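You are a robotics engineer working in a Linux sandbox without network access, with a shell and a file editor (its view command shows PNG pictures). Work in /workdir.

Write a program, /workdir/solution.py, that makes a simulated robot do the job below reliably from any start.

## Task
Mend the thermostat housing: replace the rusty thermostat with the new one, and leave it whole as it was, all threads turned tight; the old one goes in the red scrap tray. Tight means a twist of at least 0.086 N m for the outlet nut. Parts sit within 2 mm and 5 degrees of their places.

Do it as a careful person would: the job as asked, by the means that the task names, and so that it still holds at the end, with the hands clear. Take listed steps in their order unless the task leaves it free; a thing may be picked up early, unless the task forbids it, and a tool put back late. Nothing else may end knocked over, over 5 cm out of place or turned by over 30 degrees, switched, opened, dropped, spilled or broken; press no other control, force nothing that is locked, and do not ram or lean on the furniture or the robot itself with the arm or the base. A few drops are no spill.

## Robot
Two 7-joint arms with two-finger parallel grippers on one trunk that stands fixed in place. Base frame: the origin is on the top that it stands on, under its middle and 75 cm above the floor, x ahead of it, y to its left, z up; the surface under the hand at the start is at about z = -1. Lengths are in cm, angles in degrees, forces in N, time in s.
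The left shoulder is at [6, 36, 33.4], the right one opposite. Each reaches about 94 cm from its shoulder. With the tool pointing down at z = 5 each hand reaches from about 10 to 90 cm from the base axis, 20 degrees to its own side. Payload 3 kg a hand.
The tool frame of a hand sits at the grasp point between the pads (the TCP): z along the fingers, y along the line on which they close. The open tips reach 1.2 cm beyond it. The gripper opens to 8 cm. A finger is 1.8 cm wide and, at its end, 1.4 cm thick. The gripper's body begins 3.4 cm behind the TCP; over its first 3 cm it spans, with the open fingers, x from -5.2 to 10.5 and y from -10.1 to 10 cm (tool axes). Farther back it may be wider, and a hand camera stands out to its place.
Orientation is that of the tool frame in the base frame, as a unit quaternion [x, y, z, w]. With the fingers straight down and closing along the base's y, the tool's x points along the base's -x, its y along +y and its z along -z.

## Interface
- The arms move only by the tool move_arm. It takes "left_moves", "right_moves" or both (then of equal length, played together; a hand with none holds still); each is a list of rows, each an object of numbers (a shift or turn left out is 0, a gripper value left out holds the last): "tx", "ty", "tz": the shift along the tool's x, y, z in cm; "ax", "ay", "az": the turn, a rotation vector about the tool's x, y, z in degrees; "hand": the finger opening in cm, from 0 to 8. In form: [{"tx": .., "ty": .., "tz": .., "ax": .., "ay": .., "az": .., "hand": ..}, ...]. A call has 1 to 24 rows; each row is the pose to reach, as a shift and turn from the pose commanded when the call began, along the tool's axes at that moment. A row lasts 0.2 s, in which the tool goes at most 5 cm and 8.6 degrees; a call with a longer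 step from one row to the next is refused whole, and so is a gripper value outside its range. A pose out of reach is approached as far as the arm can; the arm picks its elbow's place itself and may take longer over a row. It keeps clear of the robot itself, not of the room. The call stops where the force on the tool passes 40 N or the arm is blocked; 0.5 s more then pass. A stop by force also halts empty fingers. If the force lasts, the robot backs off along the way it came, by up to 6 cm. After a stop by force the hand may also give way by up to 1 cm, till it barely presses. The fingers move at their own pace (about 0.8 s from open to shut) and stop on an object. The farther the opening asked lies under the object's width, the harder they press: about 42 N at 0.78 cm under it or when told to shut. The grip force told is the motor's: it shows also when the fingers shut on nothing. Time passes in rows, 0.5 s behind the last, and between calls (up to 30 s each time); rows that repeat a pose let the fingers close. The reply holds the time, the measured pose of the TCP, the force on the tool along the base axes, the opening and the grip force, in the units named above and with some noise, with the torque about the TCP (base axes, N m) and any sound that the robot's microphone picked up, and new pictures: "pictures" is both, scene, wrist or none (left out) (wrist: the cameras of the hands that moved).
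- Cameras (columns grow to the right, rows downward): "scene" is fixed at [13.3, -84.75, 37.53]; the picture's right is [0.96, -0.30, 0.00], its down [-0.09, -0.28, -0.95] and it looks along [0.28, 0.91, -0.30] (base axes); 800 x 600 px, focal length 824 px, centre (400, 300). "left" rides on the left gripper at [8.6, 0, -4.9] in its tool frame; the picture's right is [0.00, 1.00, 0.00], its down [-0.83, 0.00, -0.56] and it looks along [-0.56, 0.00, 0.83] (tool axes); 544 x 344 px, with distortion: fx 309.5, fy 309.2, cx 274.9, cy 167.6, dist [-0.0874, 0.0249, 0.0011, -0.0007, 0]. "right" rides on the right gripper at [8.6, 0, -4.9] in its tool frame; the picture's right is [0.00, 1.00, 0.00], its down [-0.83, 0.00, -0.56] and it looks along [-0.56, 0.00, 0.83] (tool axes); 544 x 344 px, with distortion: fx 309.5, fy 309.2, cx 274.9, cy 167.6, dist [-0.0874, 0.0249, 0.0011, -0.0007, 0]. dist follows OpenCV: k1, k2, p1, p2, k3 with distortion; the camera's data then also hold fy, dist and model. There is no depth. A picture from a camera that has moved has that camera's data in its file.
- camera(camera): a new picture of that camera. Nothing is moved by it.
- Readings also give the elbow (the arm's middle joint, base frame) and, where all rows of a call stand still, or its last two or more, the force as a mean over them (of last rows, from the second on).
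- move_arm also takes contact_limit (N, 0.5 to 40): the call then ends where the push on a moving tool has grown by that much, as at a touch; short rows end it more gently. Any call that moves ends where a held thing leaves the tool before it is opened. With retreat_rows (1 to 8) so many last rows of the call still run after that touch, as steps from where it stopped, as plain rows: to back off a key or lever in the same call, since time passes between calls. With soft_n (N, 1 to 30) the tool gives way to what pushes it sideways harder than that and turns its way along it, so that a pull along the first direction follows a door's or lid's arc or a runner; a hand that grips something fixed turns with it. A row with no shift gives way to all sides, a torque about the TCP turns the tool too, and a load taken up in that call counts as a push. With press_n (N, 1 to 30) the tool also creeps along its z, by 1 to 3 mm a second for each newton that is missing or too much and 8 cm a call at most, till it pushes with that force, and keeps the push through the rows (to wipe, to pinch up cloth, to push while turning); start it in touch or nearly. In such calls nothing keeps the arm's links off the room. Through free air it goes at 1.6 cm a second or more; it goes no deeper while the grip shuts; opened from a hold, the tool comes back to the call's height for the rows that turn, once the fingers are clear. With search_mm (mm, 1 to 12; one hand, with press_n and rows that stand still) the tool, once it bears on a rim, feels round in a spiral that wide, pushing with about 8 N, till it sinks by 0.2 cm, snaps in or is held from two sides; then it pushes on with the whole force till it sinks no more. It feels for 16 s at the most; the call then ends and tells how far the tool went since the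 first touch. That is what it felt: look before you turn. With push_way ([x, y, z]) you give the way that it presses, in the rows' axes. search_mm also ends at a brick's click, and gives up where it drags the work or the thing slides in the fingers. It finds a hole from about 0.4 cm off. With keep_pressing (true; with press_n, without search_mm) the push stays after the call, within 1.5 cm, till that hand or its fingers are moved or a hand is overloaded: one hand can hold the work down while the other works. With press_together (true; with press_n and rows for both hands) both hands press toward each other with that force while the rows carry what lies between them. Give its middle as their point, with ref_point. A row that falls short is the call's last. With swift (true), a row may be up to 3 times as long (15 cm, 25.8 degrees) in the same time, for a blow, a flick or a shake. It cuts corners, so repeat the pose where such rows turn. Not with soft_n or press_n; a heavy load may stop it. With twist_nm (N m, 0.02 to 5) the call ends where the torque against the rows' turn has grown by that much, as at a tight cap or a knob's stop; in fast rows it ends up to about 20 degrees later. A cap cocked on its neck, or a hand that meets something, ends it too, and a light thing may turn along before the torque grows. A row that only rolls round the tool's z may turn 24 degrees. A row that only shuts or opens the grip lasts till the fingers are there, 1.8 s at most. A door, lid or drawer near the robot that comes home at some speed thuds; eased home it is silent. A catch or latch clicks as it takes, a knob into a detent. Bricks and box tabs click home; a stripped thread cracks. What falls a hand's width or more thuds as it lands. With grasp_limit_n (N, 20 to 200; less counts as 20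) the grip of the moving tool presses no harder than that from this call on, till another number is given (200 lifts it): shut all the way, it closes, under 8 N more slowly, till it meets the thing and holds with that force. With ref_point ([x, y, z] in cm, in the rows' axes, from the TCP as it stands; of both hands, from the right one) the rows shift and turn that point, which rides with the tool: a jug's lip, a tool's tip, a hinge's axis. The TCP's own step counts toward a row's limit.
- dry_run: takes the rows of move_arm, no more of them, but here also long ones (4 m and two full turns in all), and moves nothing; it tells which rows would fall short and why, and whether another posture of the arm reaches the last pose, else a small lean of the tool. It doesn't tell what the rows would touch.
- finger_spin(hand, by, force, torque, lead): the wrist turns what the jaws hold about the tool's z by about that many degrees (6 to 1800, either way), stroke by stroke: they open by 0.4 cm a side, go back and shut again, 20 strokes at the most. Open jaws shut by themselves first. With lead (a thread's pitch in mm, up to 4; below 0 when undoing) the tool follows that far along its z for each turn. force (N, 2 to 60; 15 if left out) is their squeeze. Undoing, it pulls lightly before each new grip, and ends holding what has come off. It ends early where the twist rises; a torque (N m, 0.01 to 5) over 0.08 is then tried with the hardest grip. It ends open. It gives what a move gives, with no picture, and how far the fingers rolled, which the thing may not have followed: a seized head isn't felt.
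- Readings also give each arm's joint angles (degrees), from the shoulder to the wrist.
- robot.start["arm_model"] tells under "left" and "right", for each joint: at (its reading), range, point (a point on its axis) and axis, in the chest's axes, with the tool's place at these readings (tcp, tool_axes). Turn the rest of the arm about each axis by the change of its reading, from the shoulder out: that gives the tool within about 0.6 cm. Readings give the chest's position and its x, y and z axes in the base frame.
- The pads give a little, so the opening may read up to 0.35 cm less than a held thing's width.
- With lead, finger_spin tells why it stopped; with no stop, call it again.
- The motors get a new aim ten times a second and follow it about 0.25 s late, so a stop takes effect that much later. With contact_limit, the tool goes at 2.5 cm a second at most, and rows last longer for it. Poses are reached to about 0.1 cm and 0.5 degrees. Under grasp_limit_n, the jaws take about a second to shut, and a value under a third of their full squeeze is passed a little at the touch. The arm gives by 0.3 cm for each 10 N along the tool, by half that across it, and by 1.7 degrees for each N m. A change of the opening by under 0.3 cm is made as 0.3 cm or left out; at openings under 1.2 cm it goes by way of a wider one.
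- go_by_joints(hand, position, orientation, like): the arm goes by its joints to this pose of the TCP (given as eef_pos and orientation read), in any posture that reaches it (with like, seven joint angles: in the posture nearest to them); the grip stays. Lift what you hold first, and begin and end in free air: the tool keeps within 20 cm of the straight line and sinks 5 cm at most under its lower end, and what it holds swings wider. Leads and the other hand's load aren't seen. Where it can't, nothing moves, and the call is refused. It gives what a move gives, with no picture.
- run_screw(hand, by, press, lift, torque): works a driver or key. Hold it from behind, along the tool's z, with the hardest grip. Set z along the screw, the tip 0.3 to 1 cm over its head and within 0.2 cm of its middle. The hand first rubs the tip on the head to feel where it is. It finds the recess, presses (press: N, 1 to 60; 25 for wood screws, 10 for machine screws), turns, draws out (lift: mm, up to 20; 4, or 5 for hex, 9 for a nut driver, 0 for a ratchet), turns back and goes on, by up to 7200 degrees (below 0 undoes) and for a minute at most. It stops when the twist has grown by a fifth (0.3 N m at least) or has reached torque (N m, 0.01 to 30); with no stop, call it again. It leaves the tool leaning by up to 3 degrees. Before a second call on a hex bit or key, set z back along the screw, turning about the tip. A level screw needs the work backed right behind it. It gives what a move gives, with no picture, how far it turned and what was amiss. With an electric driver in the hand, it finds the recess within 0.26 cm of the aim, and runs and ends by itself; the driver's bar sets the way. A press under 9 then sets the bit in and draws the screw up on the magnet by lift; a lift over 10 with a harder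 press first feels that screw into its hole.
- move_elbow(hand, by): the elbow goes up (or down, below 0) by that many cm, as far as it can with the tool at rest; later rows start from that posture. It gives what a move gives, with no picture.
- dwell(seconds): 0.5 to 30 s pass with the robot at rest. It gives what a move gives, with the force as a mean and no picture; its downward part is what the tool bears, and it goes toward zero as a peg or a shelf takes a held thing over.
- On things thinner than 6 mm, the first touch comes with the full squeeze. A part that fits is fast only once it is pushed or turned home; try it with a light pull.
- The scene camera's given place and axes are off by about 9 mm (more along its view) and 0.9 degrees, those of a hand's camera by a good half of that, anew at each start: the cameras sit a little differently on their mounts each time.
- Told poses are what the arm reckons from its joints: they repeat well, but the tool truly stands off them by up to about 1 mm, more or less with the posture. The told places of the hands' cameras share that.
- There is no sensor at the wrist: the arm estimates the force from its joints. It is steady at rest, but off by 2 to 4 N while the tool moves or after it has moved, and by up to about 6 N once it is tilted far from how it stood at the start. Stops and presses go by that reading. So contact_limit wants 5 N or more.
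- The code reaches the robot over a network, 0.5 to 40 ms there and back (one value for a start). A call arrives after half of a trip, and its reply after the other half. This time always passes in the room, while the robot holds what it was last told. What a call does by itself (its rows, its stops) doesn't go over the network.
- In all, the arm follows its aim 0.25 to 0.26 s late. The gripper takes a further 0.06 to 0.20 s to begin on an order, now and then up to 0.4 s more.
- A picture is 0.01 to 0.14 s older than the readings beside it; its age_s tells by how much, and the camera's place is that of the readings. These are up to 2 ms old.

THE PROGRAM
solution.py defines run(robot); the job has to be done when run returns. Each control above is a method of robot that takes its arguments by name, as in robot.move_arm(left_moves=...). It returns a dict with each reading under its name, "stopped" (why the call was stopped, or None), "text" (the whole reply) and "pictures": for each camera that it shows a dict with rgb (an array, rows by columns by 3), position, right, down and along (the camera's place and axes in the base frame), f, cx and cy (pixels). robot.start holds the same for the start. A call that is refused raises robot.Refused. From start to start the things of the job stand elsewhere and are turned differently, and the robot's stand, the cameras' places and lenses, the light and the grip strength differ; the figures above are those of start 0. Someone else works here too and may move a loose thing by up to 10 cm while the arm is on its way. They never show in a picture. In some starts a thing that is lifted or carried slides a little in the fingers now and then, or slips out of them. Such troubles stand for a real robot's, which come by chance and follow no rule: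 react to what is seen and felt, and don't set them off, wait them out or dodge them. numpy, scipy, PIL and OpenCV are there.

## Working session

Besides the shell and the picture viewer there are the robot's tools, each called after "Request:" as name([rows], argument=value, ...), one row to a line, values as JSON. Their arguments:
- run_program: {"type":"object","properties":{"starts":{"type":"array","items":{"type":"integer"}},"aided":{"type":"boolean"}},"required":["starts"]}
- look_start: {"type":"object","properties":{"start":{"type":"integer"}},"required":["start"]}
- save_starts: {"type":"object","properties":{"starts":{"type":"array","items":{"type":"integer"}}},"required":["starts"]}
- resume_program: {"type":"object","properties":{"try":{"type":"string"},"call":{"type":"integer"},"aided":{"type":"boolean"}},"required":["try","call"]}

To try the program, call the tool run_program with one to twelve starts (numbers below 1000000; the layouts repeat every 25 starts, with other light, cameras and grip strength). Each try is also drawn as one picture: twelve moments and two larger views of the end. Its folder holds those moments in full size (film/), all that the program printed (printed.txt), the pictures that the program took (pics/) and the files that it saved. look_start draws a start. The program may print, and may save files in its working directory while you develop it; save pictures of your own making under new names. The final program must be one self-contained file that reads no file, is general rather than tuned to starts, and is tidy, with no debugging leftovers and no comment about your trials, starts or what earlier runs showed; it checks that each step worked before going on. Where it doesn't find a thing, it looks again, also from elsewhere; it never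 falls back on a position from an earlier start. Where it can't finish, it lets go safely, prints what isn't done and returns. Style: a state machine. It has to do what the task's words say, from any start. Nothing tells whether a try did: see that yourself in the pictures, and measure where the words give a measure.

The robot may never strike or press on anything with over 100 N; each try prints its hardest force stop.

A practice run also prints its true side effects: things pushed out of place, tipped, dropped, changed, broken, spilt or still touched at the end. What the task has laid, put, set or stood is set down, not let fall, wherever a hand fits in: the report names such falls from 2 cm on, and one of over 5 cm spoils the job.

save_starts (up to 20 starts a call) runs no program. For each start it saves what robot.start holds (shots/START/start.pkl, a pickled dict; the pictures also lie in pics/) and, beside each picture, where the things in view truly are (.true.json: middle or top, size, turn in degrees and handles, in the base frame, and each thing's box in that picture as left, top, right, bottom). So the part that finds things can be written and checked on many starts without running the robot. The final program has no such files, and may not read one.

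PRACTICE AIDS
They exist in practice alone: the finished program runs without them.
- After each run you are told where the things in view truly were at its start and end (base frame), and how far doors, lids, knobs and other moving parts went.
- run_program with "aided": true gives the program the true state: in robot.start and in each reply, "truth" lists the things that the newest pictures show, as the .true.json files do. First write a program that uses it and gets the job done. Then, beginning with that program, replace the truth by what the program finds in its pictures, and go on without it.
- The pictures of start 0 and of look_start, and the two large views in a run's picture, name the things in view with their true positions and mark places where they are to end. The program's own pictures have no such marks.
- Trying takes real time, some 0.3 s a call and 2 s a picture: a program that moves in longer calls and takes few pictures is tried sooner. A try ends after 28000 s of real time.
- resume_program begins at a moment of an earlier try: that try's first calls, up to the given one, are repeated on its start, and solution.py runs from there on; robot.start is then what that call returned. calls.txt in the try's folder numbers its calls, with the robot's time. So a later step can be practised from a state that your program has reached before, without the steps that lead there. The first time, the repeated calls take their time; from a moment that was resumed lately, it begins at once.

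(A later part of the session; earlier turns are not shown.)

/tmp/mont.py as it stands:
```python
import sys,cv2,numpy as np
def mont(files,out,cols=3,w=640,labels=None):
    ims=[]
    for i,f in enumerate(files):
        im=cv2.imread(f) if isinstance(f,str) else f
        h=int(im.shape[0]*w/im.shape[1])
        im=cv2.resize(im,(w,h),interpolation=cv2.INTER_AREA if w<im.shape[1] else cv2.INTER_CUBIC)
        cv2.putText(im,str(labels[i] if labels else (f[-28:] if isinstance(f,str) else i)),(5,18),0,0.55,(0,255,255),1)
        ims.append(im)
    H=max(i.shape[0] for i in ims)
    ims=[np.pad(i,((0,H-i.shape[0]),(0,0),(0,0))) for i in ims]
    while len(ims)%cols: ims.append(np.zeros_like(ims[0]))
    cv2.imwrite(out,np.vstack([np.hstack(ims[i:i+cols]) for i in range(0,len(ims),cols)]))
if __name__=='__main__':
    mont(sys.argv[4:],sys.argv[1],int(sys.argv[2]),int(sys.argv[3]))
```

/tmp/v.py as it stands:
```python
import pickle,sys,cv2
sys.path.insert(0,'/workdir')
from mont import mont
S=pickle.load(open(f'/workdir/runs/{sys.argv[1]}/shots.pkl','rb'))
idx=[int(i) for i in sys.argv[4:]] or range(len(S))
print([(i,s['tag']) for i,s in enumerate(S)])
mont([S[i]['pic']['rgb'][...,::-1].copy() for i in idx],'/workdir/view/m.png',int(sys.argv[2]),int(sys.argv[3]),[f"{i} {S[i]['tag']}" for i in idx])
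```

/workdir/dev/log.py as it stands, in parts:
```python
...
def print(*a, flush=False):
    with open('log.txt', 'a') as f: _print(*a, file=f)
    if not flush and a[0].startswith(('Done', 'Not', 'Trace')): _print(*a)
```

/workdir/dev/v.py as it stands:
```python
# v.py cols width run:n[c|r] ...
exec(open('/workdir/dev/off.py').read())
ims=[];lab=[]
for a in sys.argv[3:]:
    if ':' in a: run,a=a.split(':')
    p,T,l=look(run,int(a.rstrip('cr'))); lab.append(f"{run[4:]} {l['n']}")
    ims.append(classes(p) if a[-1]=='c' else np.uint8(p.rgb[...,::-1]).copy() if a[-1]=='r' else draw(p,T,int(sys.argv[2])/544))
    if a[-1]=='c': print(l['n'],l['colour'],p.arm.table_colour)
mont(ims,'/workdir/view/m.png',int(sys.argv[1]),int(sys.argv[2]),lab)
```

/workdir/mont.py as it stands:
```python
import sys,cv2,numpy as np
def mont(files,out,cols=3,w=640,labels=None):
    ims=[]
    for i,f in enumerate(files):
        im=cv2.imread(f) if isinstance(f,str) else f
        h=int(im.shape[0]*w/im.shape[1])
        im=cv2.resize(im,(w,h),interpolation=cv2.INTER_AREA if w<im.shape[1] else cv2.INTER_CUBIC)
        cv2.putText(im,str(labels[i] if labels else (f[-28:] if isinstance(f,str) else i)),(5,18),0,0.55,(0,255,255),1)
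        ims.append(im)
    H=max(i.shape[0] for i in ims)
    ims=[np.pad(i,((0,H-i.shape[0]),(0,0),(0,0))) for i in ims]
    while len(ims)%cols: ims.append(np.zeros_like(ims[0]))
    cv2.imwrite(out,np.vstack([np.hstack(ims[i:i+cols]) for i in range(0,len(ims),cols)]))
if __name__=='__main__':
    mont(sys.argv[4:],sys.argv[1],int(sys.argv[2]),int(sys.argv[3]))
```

```bash
cd /workdir && cat src/i*.py; cat dev/log.py dev/drop.py dev/off.py dev/dr.sh dev/tr.sh
```

```text
# ---------------------------------------------------------------- the job

class State(Enum):
    SURVEY = auto()
    CALIBRATE = auto()
    CHOOSE = auto()
    UNDO_NUT = auto()
    REMOVE_OUTLET = auto()
    SCRAP_OLD = auto()
    FIT_NEW = auto()
    FIT_OUTLET = auto()
    FIT_NUT = auto()
    TIGHTEN_NUT = auto()
    PUT_BACK = auto()
    INSPECT = auto()
    RECOVER = auto()
    SEARCH = auto()
    STAND_UP = auto()
    GIVE_UP = auto()
    DONE = auto()


# Rounds of views for the left hand; the right hand takes their mirror images.
SURVEY_VIEWS = [[(36, 30, 42, -60, 0), (36, 30, 42, -120, 0), (36, 30, 42, -180, 0)],
                [(36, 24, 42, -155, -22), (36, 24, 42, -30, -22)],
                [(32, 40, 42, 0, 0), (32, 40, 42, 40, -15)]]
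NECK_GRIP, BODY_GRIP = Grip(8.8, 3.26, 5.0), Grip(4.3, 6.92, 8.0, (0, 180), (0,))
NUT_SWEEP, THREAD_START, LAST_FLATS = 38, 8, 9
UNSCREWED = frame_at((0, 0, THREAD_FLATS * PITCH / 6), THREAD_START)
PATIENCE = 8


class Job:
    """The state machine: each state's method does one step, checks it and returns the next state."""

    def __init__(self, robot):
        thermostat_grip = Grip(3.15, 1.97, 3.6)
        self.housing = Thing('housing', HOUSING, grip=NECK_GRIP)
        self.outlet = Thing('outlet', OUTLET, period=120, grip=Grip(3.6, 3.26, 5.0))
        self.nuts = [Thing('nut', NUT, period=60, grip=Grip(0.3, 1.27, 2.2, range(0, 360, 60))) for _ in STUDS]
        self.old = Thing('rusty thermostat', thermostat_solids('brown', 'brown'), period=ROUND, grip=thermostat_grip)
        self.new = Thing('new thermostat', thermostat_solids('grey', 'rubber'), period=ROUND, grip=thermostat_grip)
        self.tray = Thing('scrap tray', TRAY, period=180)
        self.leaflet = Thing('leaflet', LEAFLET)
        self.seats = {nut: frame_at((*stud, NUT_SEAT), bearing(-stud)) for nut, stud in zip(self.nuts, STUDS)}
        self.seats[self.outlet] = frame_at((0, 0, OUTLET_SEAT))
        self.seats[self.old] = frame_at((0, 0, THERMOSTAT_SEAT))
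        self.housing.bear(dict(self.seats))
        self.bench = Fitter(robot, [self.housing, self.tray, self.leaflet, self.new])
        self.twists = {}
        self.interrupted, self.failures = None, Counter()

    def survey(self):
        """Find the housing, the tray, the leaflet and the new thermostat."""
        bench, pictures, missing = self.bench, [], list(self.bench.things)
        for views in SURVEY_VIEWS:
            for arm in bench.arms:
                arm.move([*arm.pose[:2], 42, *arm.pose[3:]], opening=8)
                for view in views:
                    arm.move(np.multiply(view, (1, arm.sign, 1, arm.sign, 1)))
                    pictures.append(bench.look(arm))
                seat_camera([picture for picture in pictures if picture.arm is arm])
            for thing in list(missing):
                frames = [frame_at((18, 0, bench.table), yaw) for yaw in range(0, thing.period, 10)]
                found = [other for other in bench.things if other not in missing]
                if spot(pictures, thing, frames, (40, 60), found, count=16, rise=0.3) > 0.22:
                    missing.remove(thing)
            if not missing:
                bench.set_table(self.housing.place[2])
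                bench.map_table(pictures)
                return State.CALIBRATE
        raise Trouble('not found: ' + ', '.join(thing.name for thing in missing))

    def calibrate(self):
        """Begin with the arm that stands farther from the housing."""
        bench = self.bench
        bench.take_up(max(bench.arms, key=lambda arm: -arm.sign * self.housing.place[1]))
        bench.calibrate(self.housing)
        bench.set_table(self.housing.place[2])
        return State.CHOOSE

    def choose(self):
        """Tell the next step from what stands where."""
        bench, fitted = self.bench, self.housing.parts
        opening, loose_nut = self.new not in fitted, any(nut in fitted and nut not in self.twists for nut in self.nuts)
        due = {State.SEARCH: bench.lost,
               State.CALIBRATE: not any(arm.calibrated for arm in bench.arms),
               State.STAND_UP: not all(map(bench.stands, bench.things)),
               State.UNDO_NUT: opening and loose_nut,
               State.REMOVE_OUTLET: opening and self.outlet in fitted,
               State.SCRAP_OLD: self.old not in self.tray.parts,
               State.FIT_NEW: opening,
               State.FIT_OUTLET: self.outlet not in fitted,
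               State.TIGHTEN_NUT: loose_nut,
               State.FIT_NUT: len(self.twists) < len(self.nuts),
               State.PUT_BACK: self.housing in bench.homes}
        return next((state for state in due if due[state]), State.INSPECT)

    def nut_costs(self, frames, change):
        """What it costs to turn the hardest nut with the housing in each of the frames, at a price for changing arms."""
        bench = self.bench
        tasks = np.array([swept(grasp_pose(nut, frame @ self.seats[nut], yaw), NUT_SWEEP)
                          for frame in frames for nut in self.nuts for yaw in (0, 180)])
        costs = [bench.rate(arm, tasks, spare=self.housing)[0] + change * (arm is not bench.arm) for arm in bench.arms]
        return np.reshape(costs, (2, len(frames), 3, 2)).min(3).max(2).min(0)

    def make_room(self, grip, bearable):
        """Where the hands have too little room to turn the nuts, stand the housing in the open."""
        bench, housing = self.bench, self.housing
        here = self.nut_costs([housing.frame], 0)[0]
        if here > bearable:
            places = bench.free_places(housing, 0.0, (housing.place + HUB) / 2, 24, 3.0)
            moves = list(product(places, (0, -25, 25, -50, 50)))
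            frames = [frame_at(place, housing.yaw + turn) for place, turn in moves]
            effort = [np.linalg.norm(place - housing.place) / 8 + abs(turn) / 40 for place, turn in moves]
            costs = self.nut_costs(frames, 2) + effort
            if costs.min() < here - 2:
                self.move_housing(grip, frames[costs.argmin()])

    def move_housing(self, grip, frame):
        bench, housing = self.bench, self.housing
        housing.grip, goal = grip, Goal([frame], host=housing)
        bench.fetch(housing, goal)
        bench.homes.setdefault(housing, frame_at((*housing.place[:2], bench.table), housing.yaw))
        bench.set_down(goal)

    def flats_up(self, nut):
        """By how many flats a nut on its stud is undone."""
        return round((self.housing.parts[nut][2, 3] - NUT_SEAT) / PITCH * 6)

    def reach_nut(self, nut):
        self.bench.reach(nut, [(0, 0), (180, 0)], lambda arm: np.array([0, 4]), NUT_SWEEP)
        self.bench.arm.move(raised(self.bench.arm.pose, TURNING_RISE))

    def undo_nut(self):
        """Take one nut off and stand it on the table."""
        bench, housing = self.bench, self.housing
        nut = next(nut for nut in self.nuts if nut in housing.parts)
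        if self.flats_up(self.nuts[-1]) < THREAD_FLATS / 2:
            self.make_room(NECK_GRIP, AWKWARD / 2)
        self.reach_nut(nut)
        arm = bench.arm
        if not self.flats_up(nut):
            wrench_nut(arm, 0, 30)
        bench.screw(nut, THREAD_FLATS + 1 - self.flats_up(nut))
        for flat in range(24):
            middle = arm.pose if flat else raised(arm.pose, -TURNING_RISE)
            arm.move(turned(middle, -30))
            arm.jaws(0)
            arm.move(turned(middle, THREAD_START))
            if not arm.is_held_back():
                break
            arm.move(turned(middle, 30))
            arm.jaws(NUT_SLACK)
            arm.move(raised(middle, PITCH / 6))
        else:
            raise Trouble('a nut does not come off')
        housing.bear({**housing.parts, nut: self.seats[nut] @ UNSCREWED})
        bench.lift(nut)
        bench.park()
        return State.CHOOSE

    def remove_outlet(self):
        """Draw the outlet off its studs and stand it on the table."""
        self.bench.shift(self.outlet, Goal(self.bench.parking(self.outlet, (self.housing.place + HUB) / 2)))
        return State.CHOOSE

    def is_scrapped(self):
        """Whether the hand camera shows the rusty thermostat in the scrap tray."""
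        self.bench.find(self.tray)
        inside = np.stack(np.meshgrid(np.arange(-6.0, 7), np.arange(-4.0, 5), 2.5), -1)[:, :, 0]
        return np.sum(plan_view([self.bench.look()], carried(self.tray.frame, inside), ['rust'])[0] > 0.4) >= 5

    def scrap_old(self):
        """Stand the rusty thermostat in the scrap tray."""
        bench, tray = self.bench, self.tray
        seats = [frame_at((x, 0, TRAY_FLOOR), yaw) for x in (0, -2, 2) for yaw in self.old.grip.yaws]
        bench.bring(self.old, Goal(tray.frame @ seats, host=tray))
        seat = bench.hover(tray, seats, 0.6)
        bench.lower(tray.frame @ seat)
        bench.release(seat, tray)
        if not self.is_scrapped():
            raise bench.lose(self.old, 'is not in the scrap tray')
        return State.CHOOSE

    def fit(self, part, seats, depth):
        bench, housing = self.bench, self.housing
        bench.bring(part, Goal(housing.frame @ seats, host=housing, upright=True))
        bench.release(bench.insert(housing, seats, depth, 0.14), housing)
        if not bench.sits(part, bench.look()):
            raise bench.lose(part, 'does not sit right')

    def fit_new(self):
        """Seat the new thermostat."""
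        self.fit(self.new, [frame_at((0, 0, THERMOSTAT_SEAT), yaw) for yaw in self.new.grip.yaws], 0.45)
        return State.CHOOSE

    def fit_outlet(self):
        """Slide the outlet back over the studs."""
        self.make_room(BODY_GRIP, 1.5 * AWKWARD)
        self.fit(self.outlet, [self.seats[self.outlet]], STUD_TOP - OUTLET_SEAT)
        return State.CHOOSE

    def fit_nut(self):
        """Start one nut on its thread."""
        bench, housing = self.bench, self.housing
        nut = next(nut for nut in self.nuts if nut not in housing.parts)
        seats = [self.seats[nut] @ UNSCREWED @ frame_at(0, yaw) for yaw in (0, 180)]
        bench.bring(nut, Goal(housing.frame @ seats, host=housing, upright=True, sweep=NUT_SWEEP))
        bench.insert(housing, seats, 0.4, 0.09, NUT_SWEEP)
        arm = bench.arm
        middle = turned(raised(arm.pose, 0.1), -THREAD_START)
        arm.move(turned(middle, -30))
        if not arm.is_held_back():
            raise Trouble('a nut has not caught its thread')
        bench.let_go(seats[0] @ frame_at(0, -THREAD_START), housing)
        arm.jaws(NUT_SLACK)
        arm.move(raised(middle, TURNING_RISE))
        return State.TIGHTEN_NUT

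    def tighten_nut(self):
        """Run the started nut down and turn it till the twist says that it is tight."""
        bench = self.bench
        nut = next(nut for nut in self.nuts if nut in self.housing.parts and nut not in self.twists)
        if np.linalg.norm(bench.arm.position - grasp_pose(nut, bench.frame(nut), 0)[:3]) > 0.6:
            self.reach_nut(nut)
        bench.screw(nut, min(LAST_FLATS - self.flats_up(nut), 0))
        for _ in range(3 * LAST_FLATS):
            twist = wrench_nut(bench.arm, 30, -30)
            bench.note_turn(nut, -1)
            if twist > 1.2 * TIGHT_TWIST:
                break
        else:
            raise Trouble('a nut does not get tight')
        self.housing.bear({**self.housing.parts, nut: self.seats[nut]})
        bench.arm.move(raised(bench.arm.pose, 3.5), step=1.0)
        if not bench.sits(nut, bench.look()):
            raise Trouble('a nut does not bear on the outlet')
        self.twists[nut] = twist
        return State.CHOOSE

    def put_back(self):
        """Return the housing to where it was taken from."""
        self.move_housing(NECK_GRIP, self.bench.homes[self.housing])
        del self.bench.homes[self.housing]
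        return State.CHOOSE

    def inspect(self):
        self.bench.withdraw()
        print('Done. Twists of the nuts:', ', '.join(f'{twist:.2f} N m' for twist in self.twists.values()))
        return State.DONE

    def recover(self):
        """Empty the hand after a step that failed."""
        if not self.bench.arm or self.failures[self.interrupted] > PATIENCE:
            return State.GIVE_UP
        self.bench.free_hand()
        return State.CHOOSE

    def search(self):
        """Find a lost thing. The rusty thermostat stays where it lies if that is in the scrap tray."""
        bench, thing = self.bench, self.bench.lost[-1]
        if not bench.arm.calibrated and self.housing in bench.things:
            bench.calibrate(self.housing)
        bench.search(thing, self.housing.place + (0, 0, OUTLET_SEAT))
        if bench.stands(thing):
            del self.failures[State.STAND_UP]
        if thing is self.old and self.tray.distance(carried(thing.frame, thing.corners.mean(0)[None])) < 0:
            bench.detach(thing)
            self.tray.bear({thing: np.linalg.inv(self.tray.frame) @ thing.frame})
        return State.CHOOSE

    def stand_up(self):
        """Stand a fallen part on the table."""
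        self.bench.stand_up(next(thing for thing in self.bench.things if not self.bench.stands(thing)))
        return State.CHOOSE

    def give_up(self):
        """Let go safely and tell what is left."""
        if self.bench.arm:
            with suppress(Trouble, self.bench.robot.Refused):
                self.bench.free_hand()
                self.bench.withdraw()
        done = {'scrapping the rusty thermostat': self.old in self.tray.parts,
                'seating the new thermostat': self.new in self.housing.parts,
                'refitting the outlet': self.new in self.housing.parts and self.outlet in self.housing.parts,
                'tightening the nuts': len(self.twists) == len(self.nuts),
                'putting the housing back': self.housing not in self.bench.homes}
        print('Not done:', ', '.join(step for step in done if not done[step]) or 'the last inspection')
        return State.DONE

    def work(self, state):
        while state is not State.DONE:
            try:
                state = getattr(self, state.name.lower())()
            except (Trouble, self.bench.robot.Refused) as trouble:
                print(f'{state.name}: {trouble}')
                if state is not State.RECOVER:
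                    self.interrupted = state
                self.failures[self.interrupted] += 1
                state = State.RECOVER


def run(robot):
    Job(robot).work(State.SURVEY)


# ================================================================ development layer
import pickle, time, os, traceback, functools
cv2.setNumThreads(1)
np.set_printoptions(precision=2, suppress=True, linewidth=220)
RESUME = None
def PATCH(job): pass
class Proxy:
    def __init__(s, robot): s.r, s.start, s.Refused, s.n, s.clock, s.truth = robot, robot.start, robot.Refused, 0, 0, []
    def __getattr__(s, name):
        def call(**kw):
            s.n += 1
            rep = getattr(s.r, name)(**kw)
            s.clock = rep.get('clock', s.clock)
            if rep.get('truth'): s.truth = rep['truth']
            if name in ('move_arm', 'go_by_joints'):
                ex = ' | '.join(l for l in rep['text'].split('\n') if not l.startswith(('clock', 'left', 'right', 'chest')))
                if rep['stopped'] or 'sound' in ex.lower() or 'hear' in ex.lower(): say('!!', name, ex[:300])
            if name == 'dry_run' and 'fall short' in rep['text']: say('dry:', rep['text'][:160].replace('\n', ' '))
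            return rep
        return call
NUT_IN_JAWS = np.array([[-1, 0, 0, 0], [0, 1, 0, 0], [0, 0, -1, 1.5], [0, 0, 0, 1.0]])
P = None; DEPTH = 0; LOOKS = []
def say(*a): print(f'{P.n:4d} {P.clock:6.0f}', ' ' * DEPTH, *[round(float(x), 2) if isinstance(x, float) else x for x in a], flush=True)
NAMES = {'housing': 'thermostat housing', 'outlet': 'water outlet', 'nut': 'outlet nut', 'scrap tray': 'red scrap tray'}
def truth_of(thing, frame=None):
    frame = thing.frame if frame is None else frame
    T = [np.array([*t.get('centre', t.get('top')), t['yaw'], t.get('tilt', 0)]) for t in P.truth if t['name'] == NAMES.get(thing.name, thing.name)]
    if not T: return ''
    t = min(T, key=lambda t: np.linalg.norm(t[:3] - frame[:3, 3]))
    mid = {'housing': (-.63, -.43, 4.2), 'outlet': (1.25, 0, 3), 'nut': (0, 0, .55), 'scrap tray': (0, 0, 1.5), 'leaflet': (9.65, 0, 13.25)}.get(thing.name, (0, 0, 2.08))
    return f'err {carried(frame, np.array(mid)) - t[:3]} {wrap(bearing(frame[:, 0]) - t[3] - 90, thing.period):.1f} tilt {t[4]:.0f}'
def trace(cls, name, after=None, before=None):
    f = getattr(cls, name) if cls else globals()[name]
    @functools.wraps(f)
    def g(*a, **k):
        global DEPTH
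        if before: say(name, *before(*a, **k))
        DEPTH += 1
        try: r = f(*a, **k)
        except Trouble as e:
            if not getattr(e, 'told', 0): e.told = 1; say('TROUBLE in', name, e, *LAST.pop('cost', []))
            raise
        finally: DEPTH -= 1
        if after:
            out = after(r, *a, **k)
            if out is not None: say(name, *out)
        return r
    if cls: setattr(cls, name, g)
    else: globals()[name] = g
LAST = {}
def _al(r, pics, thing, *a, **k): LAST['share'], LAST['frame'] = r, thing.frame
trace(None, 'align', _al)
trace(None, 'spot', lambda r, p, t, *a, **k: (t.name, r, t.place, t.yaw, t.lean, truth_of(t)))
trace(None, 'tumble', lambda r, p, t, o, place: (t.name, r, 'at', place, t.place, 'lean', t.lean, 'way', bearing(t.frame[:, 2]), truth_of(t)))
trace(None, 'likely_places', lambda r, p, t, *a: (t.name, len(p), *r[:4], 'true', *[(x.get('centre', x.get('top')), x.get('tilt', 0)) for x in P.truth if x['name'] == NAMES.get(t.name, t.name)]))
trace(None, 'seat_camera', lambda r, p: (p[0].arm.side, p[0].arm.mount[:3]))
def _look(r, b, *a):
    LOOKS.append(dict(n=P.n, side=r.arm.side, frame=r.arm.frame, gap=r.arm.gap, mount=r.arm.mount, colour=r.arm.table_colour, truth=P.truth, joints=[x.joints for x in b.arms],
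                      things=[(t.name, t.frame, [(q.name, f) for q, f in t.parts.items()]) for t in b.around(None)], held=bool(b.held)))
trace(Bench, 'look', _look)
trace(Bench, 'sees', lambda r, b, t, *p: (t.name, r, LAST['share'], t.place, t.yaw, truth_of(t)))
_rt = Bench.rate
def _rate(b, arm, *a, **k):
    LAST['in'] = LAST.get('in', 0) + 1
    r = _rt(b, arm, *a, **k)
    LAST['in'] -= 1
    if not LAST['in']: LAST.setdefault('cost', []).append(f'{arm.side[0]}{r[0].min():.0f}')
    return r
Bench.rate = _rate
trace(Bench, 'approach', lambda r, b, tasks, *a, **k: (b.arm.side, b.arm.pose, 'cost', *LAST.pop('cost'), 'q', b.arm.joints.round()))
trace(Bench, 'take_up', before=lambda b, arm: (arm.side,))
trace(Bench, 'calibrate', lambda r, b, t: (LAST['share'], b.arm.mount[:3], np.degrees(b.arm.mount[3:]), t.place, truth_of(t)))
trace(Arm, 'settle', lambda r, a, pose, tol: (a.position - pose[:3], wrap(pose_of(a.frame) - pose)[3:], 'F', a.force))
trace(Fitter, 'grasp', lambda r, b, part: (part.name, b.arm.gap, b.arm.reply[b.arm.side + '_grasp_force'], b.hold[:3, 3], 'F', b.arm.force))
def _hold(r, b, pic):
    f = np.linalg.inv(b.arm.frame) @ LAST['frame']
    return (b.held.name, LAST['share'], 'gap', b.arm.gap, 'fit', f[:3, 3], Rotation.from_matrix(f[:3, :3] @ LAST['hold'][:3, :3].T).as_rotvec(degrees=True).round(1), 'hold', LAST['hold'][:3, 3], 'SLID' if b.hold is not LAST['hold'] else '', truth_of(b.held))
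_ch = Fitter.check_hold
def _ch2(b, pic):
    LAST['hold'] = b.hold
    return _ch(b, pic)
Fitter.check_hold = _ch2
trace(Fitter, 'check_hold', _hold)
def _move(r, a, *path, **k):
    if k.get('step', 9) <= 0.2: return (a.position - a.pose[:3], 'F', a.force, a.gap)
trace(Arm, 'go', _move)
def _play(r, a, poses, openings=None, **k):
    if len(poses) == 1 and openings is None: LAST.setdefault('steps', []).append(f'{a.gap:.2f}/{a.twist:.2f}')
trace(Arm, 'play', _play)
trace(Fitter, 'sits', lambda r, b, part, pic: (part.name, r, LAST['share'], carried(part.frame - b.frame(part), part.corners.mean(0)), part.lean, truth_of(part, b.frame(part))))
def _pt(r, arm, a, b):
    n = Thing('nut', NUT, arm.frame @ NUT_IN_JAWS, 60)
    return (b - a, r, *LAST.pop('steps', [])[-16:], truth_of(n), 'hyaw', [t['yaw'] for t in P.truth if 'housing' in t['name']])
_wr = wrench_nut
def wrench_nut(*a, **k):
    LAST.pop('steps', 0)
    return _wr(*a, **k)
trace(None, 'wrench_nut', _pt)
trace(None, 'plan_view', lambda r, p, pts, paints: (int((r[0] > .4).sum()), r[0].max()) if paints == ['rust'] else None)
class Saver(pickle.Pickler):
    def persistent_id(s, o): return 'robot' if o is P else o.__name__ if isinstance(o, type) and globals().get(o.__name__) is o and o.__name__ != 'Counter' else None
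class Loader(pickle.Unpickler):
    def persistent_load(s, i): return P if i == 'robot' else globals()[i]
def _state(state):
    def before(job):
        with open(f'ck{P.n}.pkl', 'wb') as f: Saver(f).dump((job, state.name))
        pickle.dump(LOOKS, open('looks.pkl', 'wb'))
        return ('=========', f'cpu {time.process_time():.0f}')
    return before
for _s in State:
    if hasattr(Job, _s.name.lower()) and _s.name != 'CHOOSE': trace(Job, _s.name.lower(), before=_state(_s))
_run = run
def run(robot):
    global P
    P = Proxy(robot)
    try:
        if RESUME:
            P.n = RESUME[1]
            job, name = Loader(open(f'/workdir/runs/{RESUME[0]}/ck{RESUME[1]}.pkl', 'rb')).load()
            PATCH(job)
            job.work(State[name])
        else: _run(P)
    except Exception: print(traceback.format_exc()[-1500:])
    pickle.dump(LOOKS, open('looks.pkl', 'wb'))
    say('END')
_print = print
def print(*a, flush=False):
    with open('log.txt', 'a') as f: _print(*a, file=f)
    if not flush and a[0].startswith(('Done', 'Not', 'Trace')): _print(*a)

# forced drops
DROP = dict(p=0.5, rows=None, count=0, most=6)
_g = Fitter.grasp
def _grasp(b, part):
    _g(b, part)
    rng = DROP.setdefault('rng', np.random.default_rng(int(abs(b.arms[0].robot.start['left_eef_pos'][0]) * 1000) + P.n))
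    DROP['bench'] = b
    DROP['rows'] = int(rng.uniform(2, 36)) if rng.random() < DROP['p'] * (part.lean < 10) and DROP['count'] < DROP['most'] else None
Fitter.grasp = _grasp
_pl = Arm.play
def _playd(a, poses, openings=None, **k):
    if DROP['rows'] is None or not DROP['bench'].held: return _pl(a, poses, openings, **k)
    if DROP['rows'] > len(poses):
        DROP['rows'] -= len(poses)
        return _pl(a, poses, openings, **k)
    n, DROP['rows'] = DROP['rows'], None
    DROP['count'] += 1
    _pl(a, poses[:n], None, **k)
    say('DROP', DROP['bench'].held.name, a.pose, 'from housing', *[np.linalg.norm(t.place[:2] - a.pose[:2]).round(1) for t in DROP['bench'].things if t.name == 'housing'])
    _pl(a, [a.pose], [a.gap + 0.5])
    _pl(a, [raised(a.pose, 1.5), raised(a.pose, 3)])
    _pl(a, [a.pose], [0])
    return 'forced drop'
Arm.play = _playd
import pickle, sys, time, glob, json
sys.path.insert(0,'/workdir')
from mont import mont
for _f in sorted(glob.glob('/workdir/src/*.py')): exec(compile(open(_f).read(),_f,'exec'))
np.set_printoptions(precision=2,suppress=True,linewidth=200)
NUT_IN_JAWS = np.array([[-1, 0, 0, 0], [0, 1, 0, 0], [0, 0, -1, 1.5], [0, 0, 0, 1.0]])
class FakeRobot:
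    class Refused(Exception): pass
    def __init__(s):
        s.start={'stopped':None}
        for side in SIDES:
            T=link_frames(READY,side)[7]
            s.start.update({side+'_eef_pos':T[:3,3],side+'_orientation':Rotation.from_matrix(T[:3,:3]).as_quat(),side+'_joint angles':READY,side+'_finger_gap':8,side+'_wrist_force':[0,0,0],side+'_ft_torque':[0,0,0]})
def run_dir(run): return sorted(glob.glob(f'/workdir/runs/{run}'))[-1]
def looks(run): return pickle.load(open(run_dir(run)+'/looks.pkl','rb'))
def fresh(name):
    J=Job(FakeRobot()); t=next(t for t in [J.housing,J.outlet,J.old,J.new,J.tray,J.leaflet,*J.nuts] if t.name==name); t.bear({}); return t
def look(run,n):
    L=looks(run); k=int(np.argmin([abs(l['n']-n) for l in L])); l=L[k]; f=sorted((f for f in glob.glob(run_dir(run)+'/pics/*.png') if '/000_' not in f),key=lambda f:int(f.split('/')[-1].split('_')[0]))[k][:-4]
    shot=json.load(open(f+'.json')); shot['rgb']=cv2.imread(f+'.png')[...,::-1]
    arm=Arm(FakeRobot(),l['side']); arm.frame,arm.gap,arm.mount,arm.table_colour=l['frame'],l['gap'],l['mount'],l['colour']
    body=MAST_CAPSULES+[c for q,s in zip(l['joints'],SIDES) for c in placed_capsules(q,s,3 if s==l['side'] else 7)]
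    T=[]
    for name,fr,parts in l['things']:
        t=fresh(name); t.frame=fr; t.bear({fresh(a):b for a,b in parts})
        if fr is not None: T.append(t)
    return Picture(shot,arm,body),T,l
class Loader(pickle.Unpickler):
    def persistent_load(s,i): return FakeRobot() if i=='robot' else globals()[i]
def ck(run,n): return Loader(open(f'{run_dir(run)}/ck{n}.pkl','rb')).load()[0]
COL=dict(table=(160,80,20),grey=(170,170,170),black=(20,20,20),brass=(0,220,255),rust=(20,70,140),green=(0,200,0),red=(0,0,220))
def classes(p): return np.uint8(sum(p.odds[k][...,None]*np.array(COL[k]) for k in COL))
def draw(p,things,k=1.5,reach=3):
    im=cv2.resize(np.uint8(np.clip((p.rgb[...,::-1]/255)**0.8*255,0,255)),None,fx=k,fy=k,interpolation=cv2.INTER_CUBIC)
    A=[*things,p.fingers]
    for t in A:
        pts,st,pa=p.outline(t,[o for o in A if o is not t],4.0)
        if len(pts):
            m,s=p.edges(pts,st,pa,reach)
            for u,mi,si in zip(p.pixels(pts),m,s):
                cv2.circle(im,tuple(np.int32(np.round(((u+.5)*k-.5)*8))),10 if k>1.5 else 6,(0,255,0) if si>.15 and abs(mi)<1.2 else (0,0,255) if si>.15 else (255,0,255),-1,cv2.LINE_AA,3)
    return im
#!/bin/bash
for d in "$@"; do echo == $d; grep "DROP\|tumble\|TROUBLE\|stand_up ===\|!! " /workdir/runs/$d/log.txt | grep -v "forced drop\|slipped out" | sed "s,head pan[^|]*| ,,; s,; the commanded.*,,; s,=======.*,,; s,  *, ,g" | cut -c1-170 | uniq -f2; done
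#!/bin/bash
# tr.sh run k before after : the log round the k-th trouble
f=/workdir/runs/$1/log.txt; n=$(grep -n "TROUBLE" $f | sed -n "$2p" | cut -d: -f1); sed -n "$((n>$3?n-$3:1)),$((n+$4))p" $f | sed "s,head pan[^|]*| ,,; s,; the commanded.*,," | cut -c1-${5:-170}
```

```bash
cd /workdir && ls runs | tail -15; grep -n "!! " runs/038_start306/log.txt | head -3 | cut -c1-400; n=$(grep -n "!! " runs/038_start306/log.txt | head -1 | cut -d: -f1); sed -n "$((n-12)),$((n+12))p" runs/038_start306/log.txt | cut -c1-220; ls runs/038_start306 | head -50
```

```text
037_start205
037_start209
037_start215
038_start205
038_start209
038_start210
038_start211
038_start215
038_start300
038_start301
038_start302
038_start303
038_start306
038_start308
038_start319
137: 340    663      !! move_arm stops so far: 1, the hardest at 93 N | stopped in row 7 (right hand): the force on the tool passed its limit at 93 N (the readings are from after the stop); the commanded pose is now the measured one
145: 358    689      !! move_arm stops so far: 2, the hardest at 93 N | stopped in row 23 (right hand): the force on the tool passed its limit at 40 N (the readings are from after the stop); the commanded pose is now the measured one
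152: 374    711      !! move_arm stops so far: 3, the hardest at 118 N | stopped in row 7 (right hand): the force on the tool passed its limit at 118 N (the readings are from after the stop); the commanded pose is now the measured one
 314    631   grasp outlet 3.19 28.9 [-0.02 -0.    4.72] F [-0.9 -2.4  0.3]
 316    633   check_hold outlet 0.8 gap 3.19 fit [-0.06  0.03  4.72] [-0.3 -0.4 -0.6] hold [-0.02 -0.    4.72]  err [-0.03  0.04 -0.03] -0.4 tilt 0
 319    640     DROP outlet [ 39.3   26.17  13.62 105.     0.12] from housing 18.0
 322    643    TROUBLE in approach the right arm stopped: forced drop r8 r18
REMOVE_OUTLET: the right arm stopped: forced drop
 322    643  recover ========= cpu 37
 324    644    TROUBLE in check_hold the outlet has slipped out of the fingers
RECOVER: the outlet has slipped out of the fingers
 324    644  recover ========= cpu 37
 326    646  search ========= cpu 37
 329    649   approach right [34.49 20.3  21.59 50.    0.  ] cost r0 q [ 90.  24. -30. 107.  15.  52.   4.]
 334    654   approach right [ 44.26  20.3   21.59 130.     0.  ] cost r1 q [ 71.  31. -18.  94.  11.  57. -80.]
 340    663      !! move_arm stops so far: 1, the hardest at 93 N | stopped in row 7 (right hand): the force on the tool passed its limit at 93 N (the readings are from after the stop); the commanded pose is now the meas
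 340    663    TROUBLE in approach the right arm stopped: stopped in row 7 (right hand): the force on the tool passed its limit at 93 N (the readings are from after the stop); the commanded pose is now the measured one r
SEARCH: the right arm stopped: stopped in row 7 (right hand): the force on the tool passed its limit at 93 N (the readings are from after the stop); the commanded pose is now the measured one
 340    663  recover ========= cpu 38
 342    665  search ========= cpu 38
 345    671   approach right [  30.15   15.13   21.59 -310.      0.  ] cost r2 q [130.  28. -69. 121.  34.  53.  -8.]
 350    676   approach right [  44.26   20.3    21.59 -230.      0.  ] cost r1 q [ 91.  38. -44.  93.  29.  61. -91.]
 352    677    take_up right
 358    689      !! move_arm stops so far: 2, the hardest at 93 N | stopped in row 23 (right hand): the force on the tool passed its limit at 40 N (the readings are from after the stop); the commanded pose is now the mea
 358    689    TROUBLE in approach the right arm stopped: stopped in row 23 (right hand): the force on the tool passed its limit at 40 N (the readings are from after the stop); the commanded pose is now the measured one 
SEARCH: the right arm stopped: stopped in row 23 (right hand): the force on the tool passed its limit at 40 N (the readings are from after the stop); the commanded pose is now the measured one
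 358    689  recover ========= cpu 38
 360    691  search ========= cpu 38
calls.txt
ck0.pkl
ck126.pkl
ck14.pkl
ck210.pkl
ck212.pkl
ck214.pkl
ck244.pkl
ck303.pkl
ck322.pkl
ck324.pkl
ck326.pkl
ck340.pkl
ck342.pkl
ck358.pkl
ck36.pkl
ck360.pkl
ck374.pkl
ck376.pkl
ck390.pkl
ck392.pkl
ck407.pkl
ck409.pkl
ck425.pkl
ck427.pkl
ck441.pkl
ck443.pkl
ck457.pkl
ck459.pkl
ck474.pkl
film
film.png
log.txt
looks.pkl
pics
printed.txt
solution.py
```

```bash
cd /workdir && cat dev/layouts.py; python - <<'E'
import json
L=json.load(open('dev/layouts.json'))
print(type(L)); 
for k in (L if isinstance(L,dict) else range(len(L))):
    print(k, L[k])
E
```

```text
LAY = {"0": {"c": [21.3, -6.3], "yaw": -86.0, "new": [22.6, -26.7], "tray": [17.3, 9.8, -78.0], "leaf": [49.9, -9.6, -67.0]}, "1": {"c": [20.5, -11.4], "yaw": -72.0, "new": [33.2, -25.9], "tray": [15.0, 21.2, -80.0], "leaf": [50.0, -8.7, -75.0]}, "2": {"c": [19.9, -11.3], "yaw": -105.0, "new": [22.9, -30.5], "tray": [19.8, 11.5, -87.0], "leaf": [47.7, -26.1, -80.0]}, "3": {"c": [11.8, 16.5], "yaw": -48.0, "new": [16.4, -3.9], "tray": [25.7, 36.3, -96.0], "leaf": [51.0, 16.9, -84.0]}, "4": {"c": [22.1, -21.2], "yaw": -59.0, "new": [27.1, -37.0], "tray": [17.6, 10.2, -77.0], "leaf": [43.4, -2.7, -66.0]}, "5": {"c": [18.8, 12.2], "yaw": -154.0, "new": [10.3, -10.1], "tray": [29.1, 39.6, -105.0], "leaf": [44.5, -4.2, -107.0]}, "6": {"c": [7.5, -13.8], "yaw": -22.0, "new": [26.5, -10.4], "tray": [11.4, 13.3, -81.0], "leaf": [44.8, -17.0, -87.0]}, "57": {"c": [18.0, 17.1], "yaw": 42.0, "new": [2.8, 17.6], "tray": [4.4, -14.3, 84.0], "leaf": None}, "8": {"c": [21.1, -2.3], "yaw": -116.0, "new": [11.7, -22.4], "tray": [19.6, 18.7, -88.0], "leaf": [44.7, 0.2, -85.0]}, "9": {"c": [22.6, -11.1], "yaw": -99.0, "new": [9.5, -22.5], "tray": [24.7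, 16.0, -99.0], "leaf": [48.5, -13.6, -91.0]}, "10": {"c": [10.3, 17.8], "yaw": -31.0, "new": [15.1, -2.2], "tray": [22.1, 38.9, -92.0], "leaf": [49.5, 12.5, -83.0]}, "11": {"c": [22.3, -17.9], "yaw": -42.0, "new": [7.0, -11.3], "tray": [21.3, 19.6, -93.0], "leaf": [45.1, -4.1, -90.0]}, "37": {"c": [8.7, 17.2], "yaw": -68.0, "new": [11.5, -7.4], "tray": [24.6, 41.8, -98.0], "leaf": [49.6, 22.5, -104.0]}, "13": {"c": [18.5, 17.9], "yaw": 43.0, "new": [0.6, 16.2], "tray": [10.4, -11.9, 91.0], "leaf": None}, "38": {"c": [11.5, -17.5], "yaw": -137.0, "new": [29.4, -15.9], "tray": [19.6, 12.3, -89.0], "leaf": [49.3, -2.8, -90.0]}, "14": {"c": [16.2, -17.3], "yaw": -125.0, "new": [32.4, -11.2], "tray": [23.3, 26.6, -94.0], "leaf": [52.5, 8.3, -91.0]}, "15": {"c": [9.8, -19.4], "yaw": -67.0, "new": [24.4, -46.2], "tray": [21.1, 7.2, -102.0], "leaf": [44.0, -22.3, -95.0]}, "16": {"c": [18.7, -11.6], "yaw": -146.0, "new": [18.9, -29.1], "tray": [20.5, 8.0, -93.0], "leaf": [47.3, -20.4, -91.0]}, "17": {"c": [16.2, 11.1], "yaw": -120.0, "new": [11.5, -20.8], "tray": [25.6, 29.3, -103.0], "leaf": [44.2, -12.4, -106.0]}, "18": {"c": [10.8, -16.9], "yaw": -101.0, "new": [20.4, 6.1], "tray": [13.8, 19.0, -81.0], "leaf": [45.0, 2.6, -78.0]}, "19": {"c": [16.7, 14.3], "yaw": -68.0, "new": [20.6, -4.9], "tray": [27.3, 36.6, -101.0], "leaf": [48.7, -5.7, -100.0]}, "20": {"c": [20.8, -4.6], "yaw": -100.0, "new": [21.8, -21.1], "tray": [20.6, 20.0, -90.0], "leaf": [46.0, -7.5, -86.0]}, "21": {"c": [22.4, -8.3], "yaw": -112.0, "new": [3.1, -16.3], "tray": [19.8, 18.9, -90.0], "leaf": [43.8, 4.1, -86.0]}, "22": {"c": [20.4, -18.9], "yaw": -153.0, "new": [22.0, -38.8], "tray": None, "leaf": [42.9, -1.2, -81.0]}, "23": {"c": [16.1, 10.0], "yaw": 119.0, "new": [-1.4, 19.8], "tray": [3.3, -13.8, -173.0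], "leaf": None}, "24": {"c": [23.9, -3.3], "yaw": -78.0, "new": [13.0, -22.4], "tray": None, "leaf": [46.0, 0.0, -101.0]}}
<class 'dict'>
0 {'c': [21.3, -6.3], 'yaw': -86.0, 'new': [22.6, -26.7], 'tray': [17.3, 9.8, -78.0], 'leaf': [49.9, -9.6, -67.0]}
1 {'c': [20.5, -11.4], 'yaw': -72.0, 'new': [33.2, -25.9], 'tray': [15.0, 21.2, -80.0], 'leaf': [50.0, -8.7, -75.0]}
2 {'c': [19.9, -11.3], 'yaw': -105.0, 'new': [22.9, -30.5], 'tray': [19.8, 11.5, -87.0], 'leaf': [47.7, -26.1, -80.0]}
3 {'c': [11.8, 16.5], 'yaw': -48.0, 'new': [16.4, -3.9], 'tray': [25.7, 36.3, -96.0], 'leaf': [51.0, 16.9, -84.0]}
4 {'c': [22.1, -21.2], 'yaw': -59.0, 'new': [27.1, -37.0], 'tray': [17.6, 10.2, -77.0], 'leaf': [43.4, -2.7, -66.0]}
5 {'c': [18.8, 12.2], 'yaw': -154.0, 'new': [10.3, -10.1], 'tray': [29.1, 39.6, -105.0], 'leaf': [44.5, -4.2, -107.0]}
6 {'c': [7.5, -13.8], 'yaw': -22.0, 'new': [26.5, -10.4], 'tray': [11.4, 13.3, -81.0], 'leaf': [44.8, -17.0, -87.0]}
57 {'c': [18.0, 17.1], 'yaw': 42.0, 'new': [2.8, 17.6], 'tray': [4.4, -14.3, 84.0], 'leaf': None}
8 {'c': [21.1, -2.3], 'yaw': -116.0, 'new': [11.7, -22.4], 'tray': [19.6, 18.7, -88.0], 'leaf': [44.7, 0.2, -85.0]}
9 {'c': [22.6, -11.1], 'yaw': -99.0, 'new': [9.5, -22.5], 'tray': [24.7, 16.0, -99.0], 'leaf': [48.5, -13.6, -91.0]}
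10 {'c': [10.3, 17.8], 'yaw': -31.0, 'new': [15.1, -2.2], 'tray': [22.1, 38.9, -92.0], 'leaf': [49.5, 12.5, -83.0]}
11 {'c': [22.3, -17.9], 'yaw': -42.0, 'new': [7.0, -11.3], 'tray': [21.3, 19.6, -93.0], 'leaf': [45.1, -4.1, -90.0]}
37 {'c': [8.7, 17.2], 'yaw': -68.0, 'new': [11.5, -7.4], 'tray': [24.6, 41.8, -98.0], 'leaf': [49.6, 22.5, -104.0]}
13 {'c': [18.5, 17.9], 'yaw': 43.0, 'new': [0.6, 16.2], 'tray': [10.4, -11.9, 91.0], 'leaf': None}
38 {'c': [11.5, -17.5], 'yaw': -137.0, 'new': [29.4, -15.9], 'tray': [19.6, 12.3, -89.0], 'leaf': [49.3, -2.8, -90.0]}
14 {'c': [16.2, -17.3], 'yaw': -125.0, 'new': [32.4, -11.2], 'tray': [23.3, 26.6, -94.0], 'leaf': [52.5, 8.3, -91.0]}
15 {'c': [9.8, -19.4], 'yaw': -67.0, 'new': [24.4, -46.2], 'tray': [21.1, 7.2, -102.0], 'leaf': [44.0, -22.3, -95.0]}
16 {'c': [18.7, -11.6], 'yaw': -146.0, 'new': [18.9, -29.1], 'tray': [20.5, 8.0, -93.0], 'leaf': [47.3, -20.4, -91.0]}
17 {'c': [16.2, 11.1], 'yaw': -120.0, 'new': [11.5, -20.8], 'tray': [25.6, 29.3, -103.0], 'leaf': [44.2, -12.4, -106.0]}
18 {'c': [10.8, -16.9], 'yaw': -101.0, 'new': [20.4, 6.1], 'tray': [13.8, 19.0, -81.0], 'leaf': [45.0, 2.6, -78.0]}
19 {'c': [16.7, 14.3], 'yaw': -68.0, 'new': [20.6, -4.9], 'tray': [27.3, 36.6, -101.0], 'leaf': [48.7, -5.7, -100.0]}
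20 {'c': [20.8, -4.6], 'yaw': -100.0, 'new': [21.8, -21.1], 'tray': [20.6, 20.0, -90.0], 'leaf': [46.0, -7.5, -86.0]}
21 {'c': [22.4, -8.3], 'yaw': -112.0, 'new': [3.1, -16.3], 'tray': [19.8, 18.9, -90.0], 'leaf': [43.8, 4.1, -86.0]}
22 {'c': [20.4, -18.9], 'yaw': -153.0, 'new': [22.0, -38.8], 'tray': None, 'leaf': [42.9, -1.2, -81.0]}
23 {'c': [16.1, 10.0], 'yaw': 119.0, 'new': [-1.4, 19.8], 'tray': [3.3, -13.8, -173.0], 'leaf': None}
24 {'c': [23.9, -3.3], 'yaw': -78.0, 'new': [13.0, -22.4], 'tray': None, 'leaf': [46.0, 0.0, -101.0]}
```

```bash
cd /workdir && sed -n '336,342p' runs/038_start306/calls.txt | cut -c1-300; grep -n "approach" runs/038_start306/log.txt | sed -n '18,40p' | cut -c1-160; python dev/v.py 2 700 038_start306:331r 038_start306:336r 038_start306:3r 038_start306:9r; ls runs/038_start306/film
```

```text
336 654.6 s camera
337 654.8 s dry_run
338 655.5 s move_arm
339 660.9 s move_arm
340 662.9 s move_arm
341 664.1 s move_arm
342 665.3 s move_arm
93: 237    458   approach right [ 24.99  -0.02  13.29 130.     0.  ] cost r1 q [ 82.  -1. -20. 155.   0.  25. -68.]
94: 242    463   approach right [ 22.75   0.36  13.29 210.     0.  ] cost r1 q [  82.   -2.  -17.  156.   -1.   25. -144.]
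98: 247    469   approach right [ 28.17   8.52  13.29 104.75   0.  ] cost l5 r2 r4 q [ 93.  13. -28. 138.  12.  31. -50.]
114: 295    608   approach right [ 44.07  11.88  13.2  -60.    -0.03] cost r17 r39 q [ 97.  39. -49. 112.  40.  48.  86.]
120: 306    624   approach right [ 26.86  13.16  13.29 -55.14   0.  ] cost l2 r2 r4 r1 l18 q [121.  27. -53. 129.  35.  39.  98.]
128: 322    643    TROUBLE in approach the right arm stopped: forced drop r8 r18
135: 329    649   approach right [34.49 20.3  21.59 50.    0.  ] cost r0 q [ 90.  24. -30. 107.  15.  52.   4.]
136: 334    654   approach right [ 44.26  20.3   21.59 130.     0.  ] cost r1 q [ 71.  31. -18.  94.  11.  57. -80.]
138: 340    663    TROUBLE in approach the right arm stopped: stopped in row 7 (right hand): the force on the tool passed its limit at 93 N (the readings are fr
142: 345    671   approach right [  30.15   15.13   21.59 -310.      0.  ] cost r2 q [130.  28. -69. 121.  34.  53.  -8.]
143: 350    676   approach right [  44.26   20.3    21.59 -230.      0.  ] cost r1 q [ 91.  38. -44.  93.  29.  61. -91.]
146: 358    689    TROUBLE in approach the right arm stopped: stopped in row 23 (right hand): the force on the tool passed its limit at 40 N (the readings are f
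150: 363    697   approach right [  34.49   20.3    21.59 -310.      0.  ] cost r2 q [ 76.  22. -14. 108.   7.  51.   9.]
151: 368    702   approach right [  44.26   20.3    21.59 -230.      0.  ] cost r1 q [ 60.  30.  -5.  94.   3.  57. -76.]
153: 374    711    TROUBLE in approach the right arm stopped: stopped in row 7 (right hand): the force on the tool passed its limit at 118 N (the readings are f
157: 379    719   approach right [  34.49   20.3    21.59 -310.      0.  ] cost r2 q [103.  28. -44. 107.  24.  55.  -2.]
158: 384    724   approach right [  44.26   20.3    21.59 -230.      0.  ] cost r1 q [ 80.  33. -29.  94.  18.  58. -85.]
160: 390    733    TROUBLE in approach the right arm stopped: stopped in row 7 (right hand): the force on the tool passed its limit at 94 N (the readings are fr
164: 396    745   approach right [  30.15   15.13   21.59 -310.      0.  ] cost r2 q [ 82.  12. -18. 122.   5.  47.  12.]
165: 401    749   approach right [  44.26   20.3    21.59 -230.      0.  ] cost r1 q [ 64.  30. -10.  94.   7.  57. -78.]
167: 407    758    TROUBLE in approach the right arm stopped: stopped in row 7 (right hand): the force on the tool passed its limit at 94 N (the readings are fr
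171: 412    767   approach right [  34.49   20.3    21.59 -310.      0.  ] cost r2 q [110.  33. -54. 106.  32.  57.  -6.]
172: 417    771   approach right [  44.26   20.3    21.59 -230.      0.  ] cost r1 q [ 86.  35. -37.  93.  23.  60. -88.]
00_0s.png
01_28s.png
02_76s.png
03_99s.png
04_148s.png
05_192s.png
06_275s.png
07_349s.png
08_494s.png
09_622s.png
10_815s.png
11_865s.png
```

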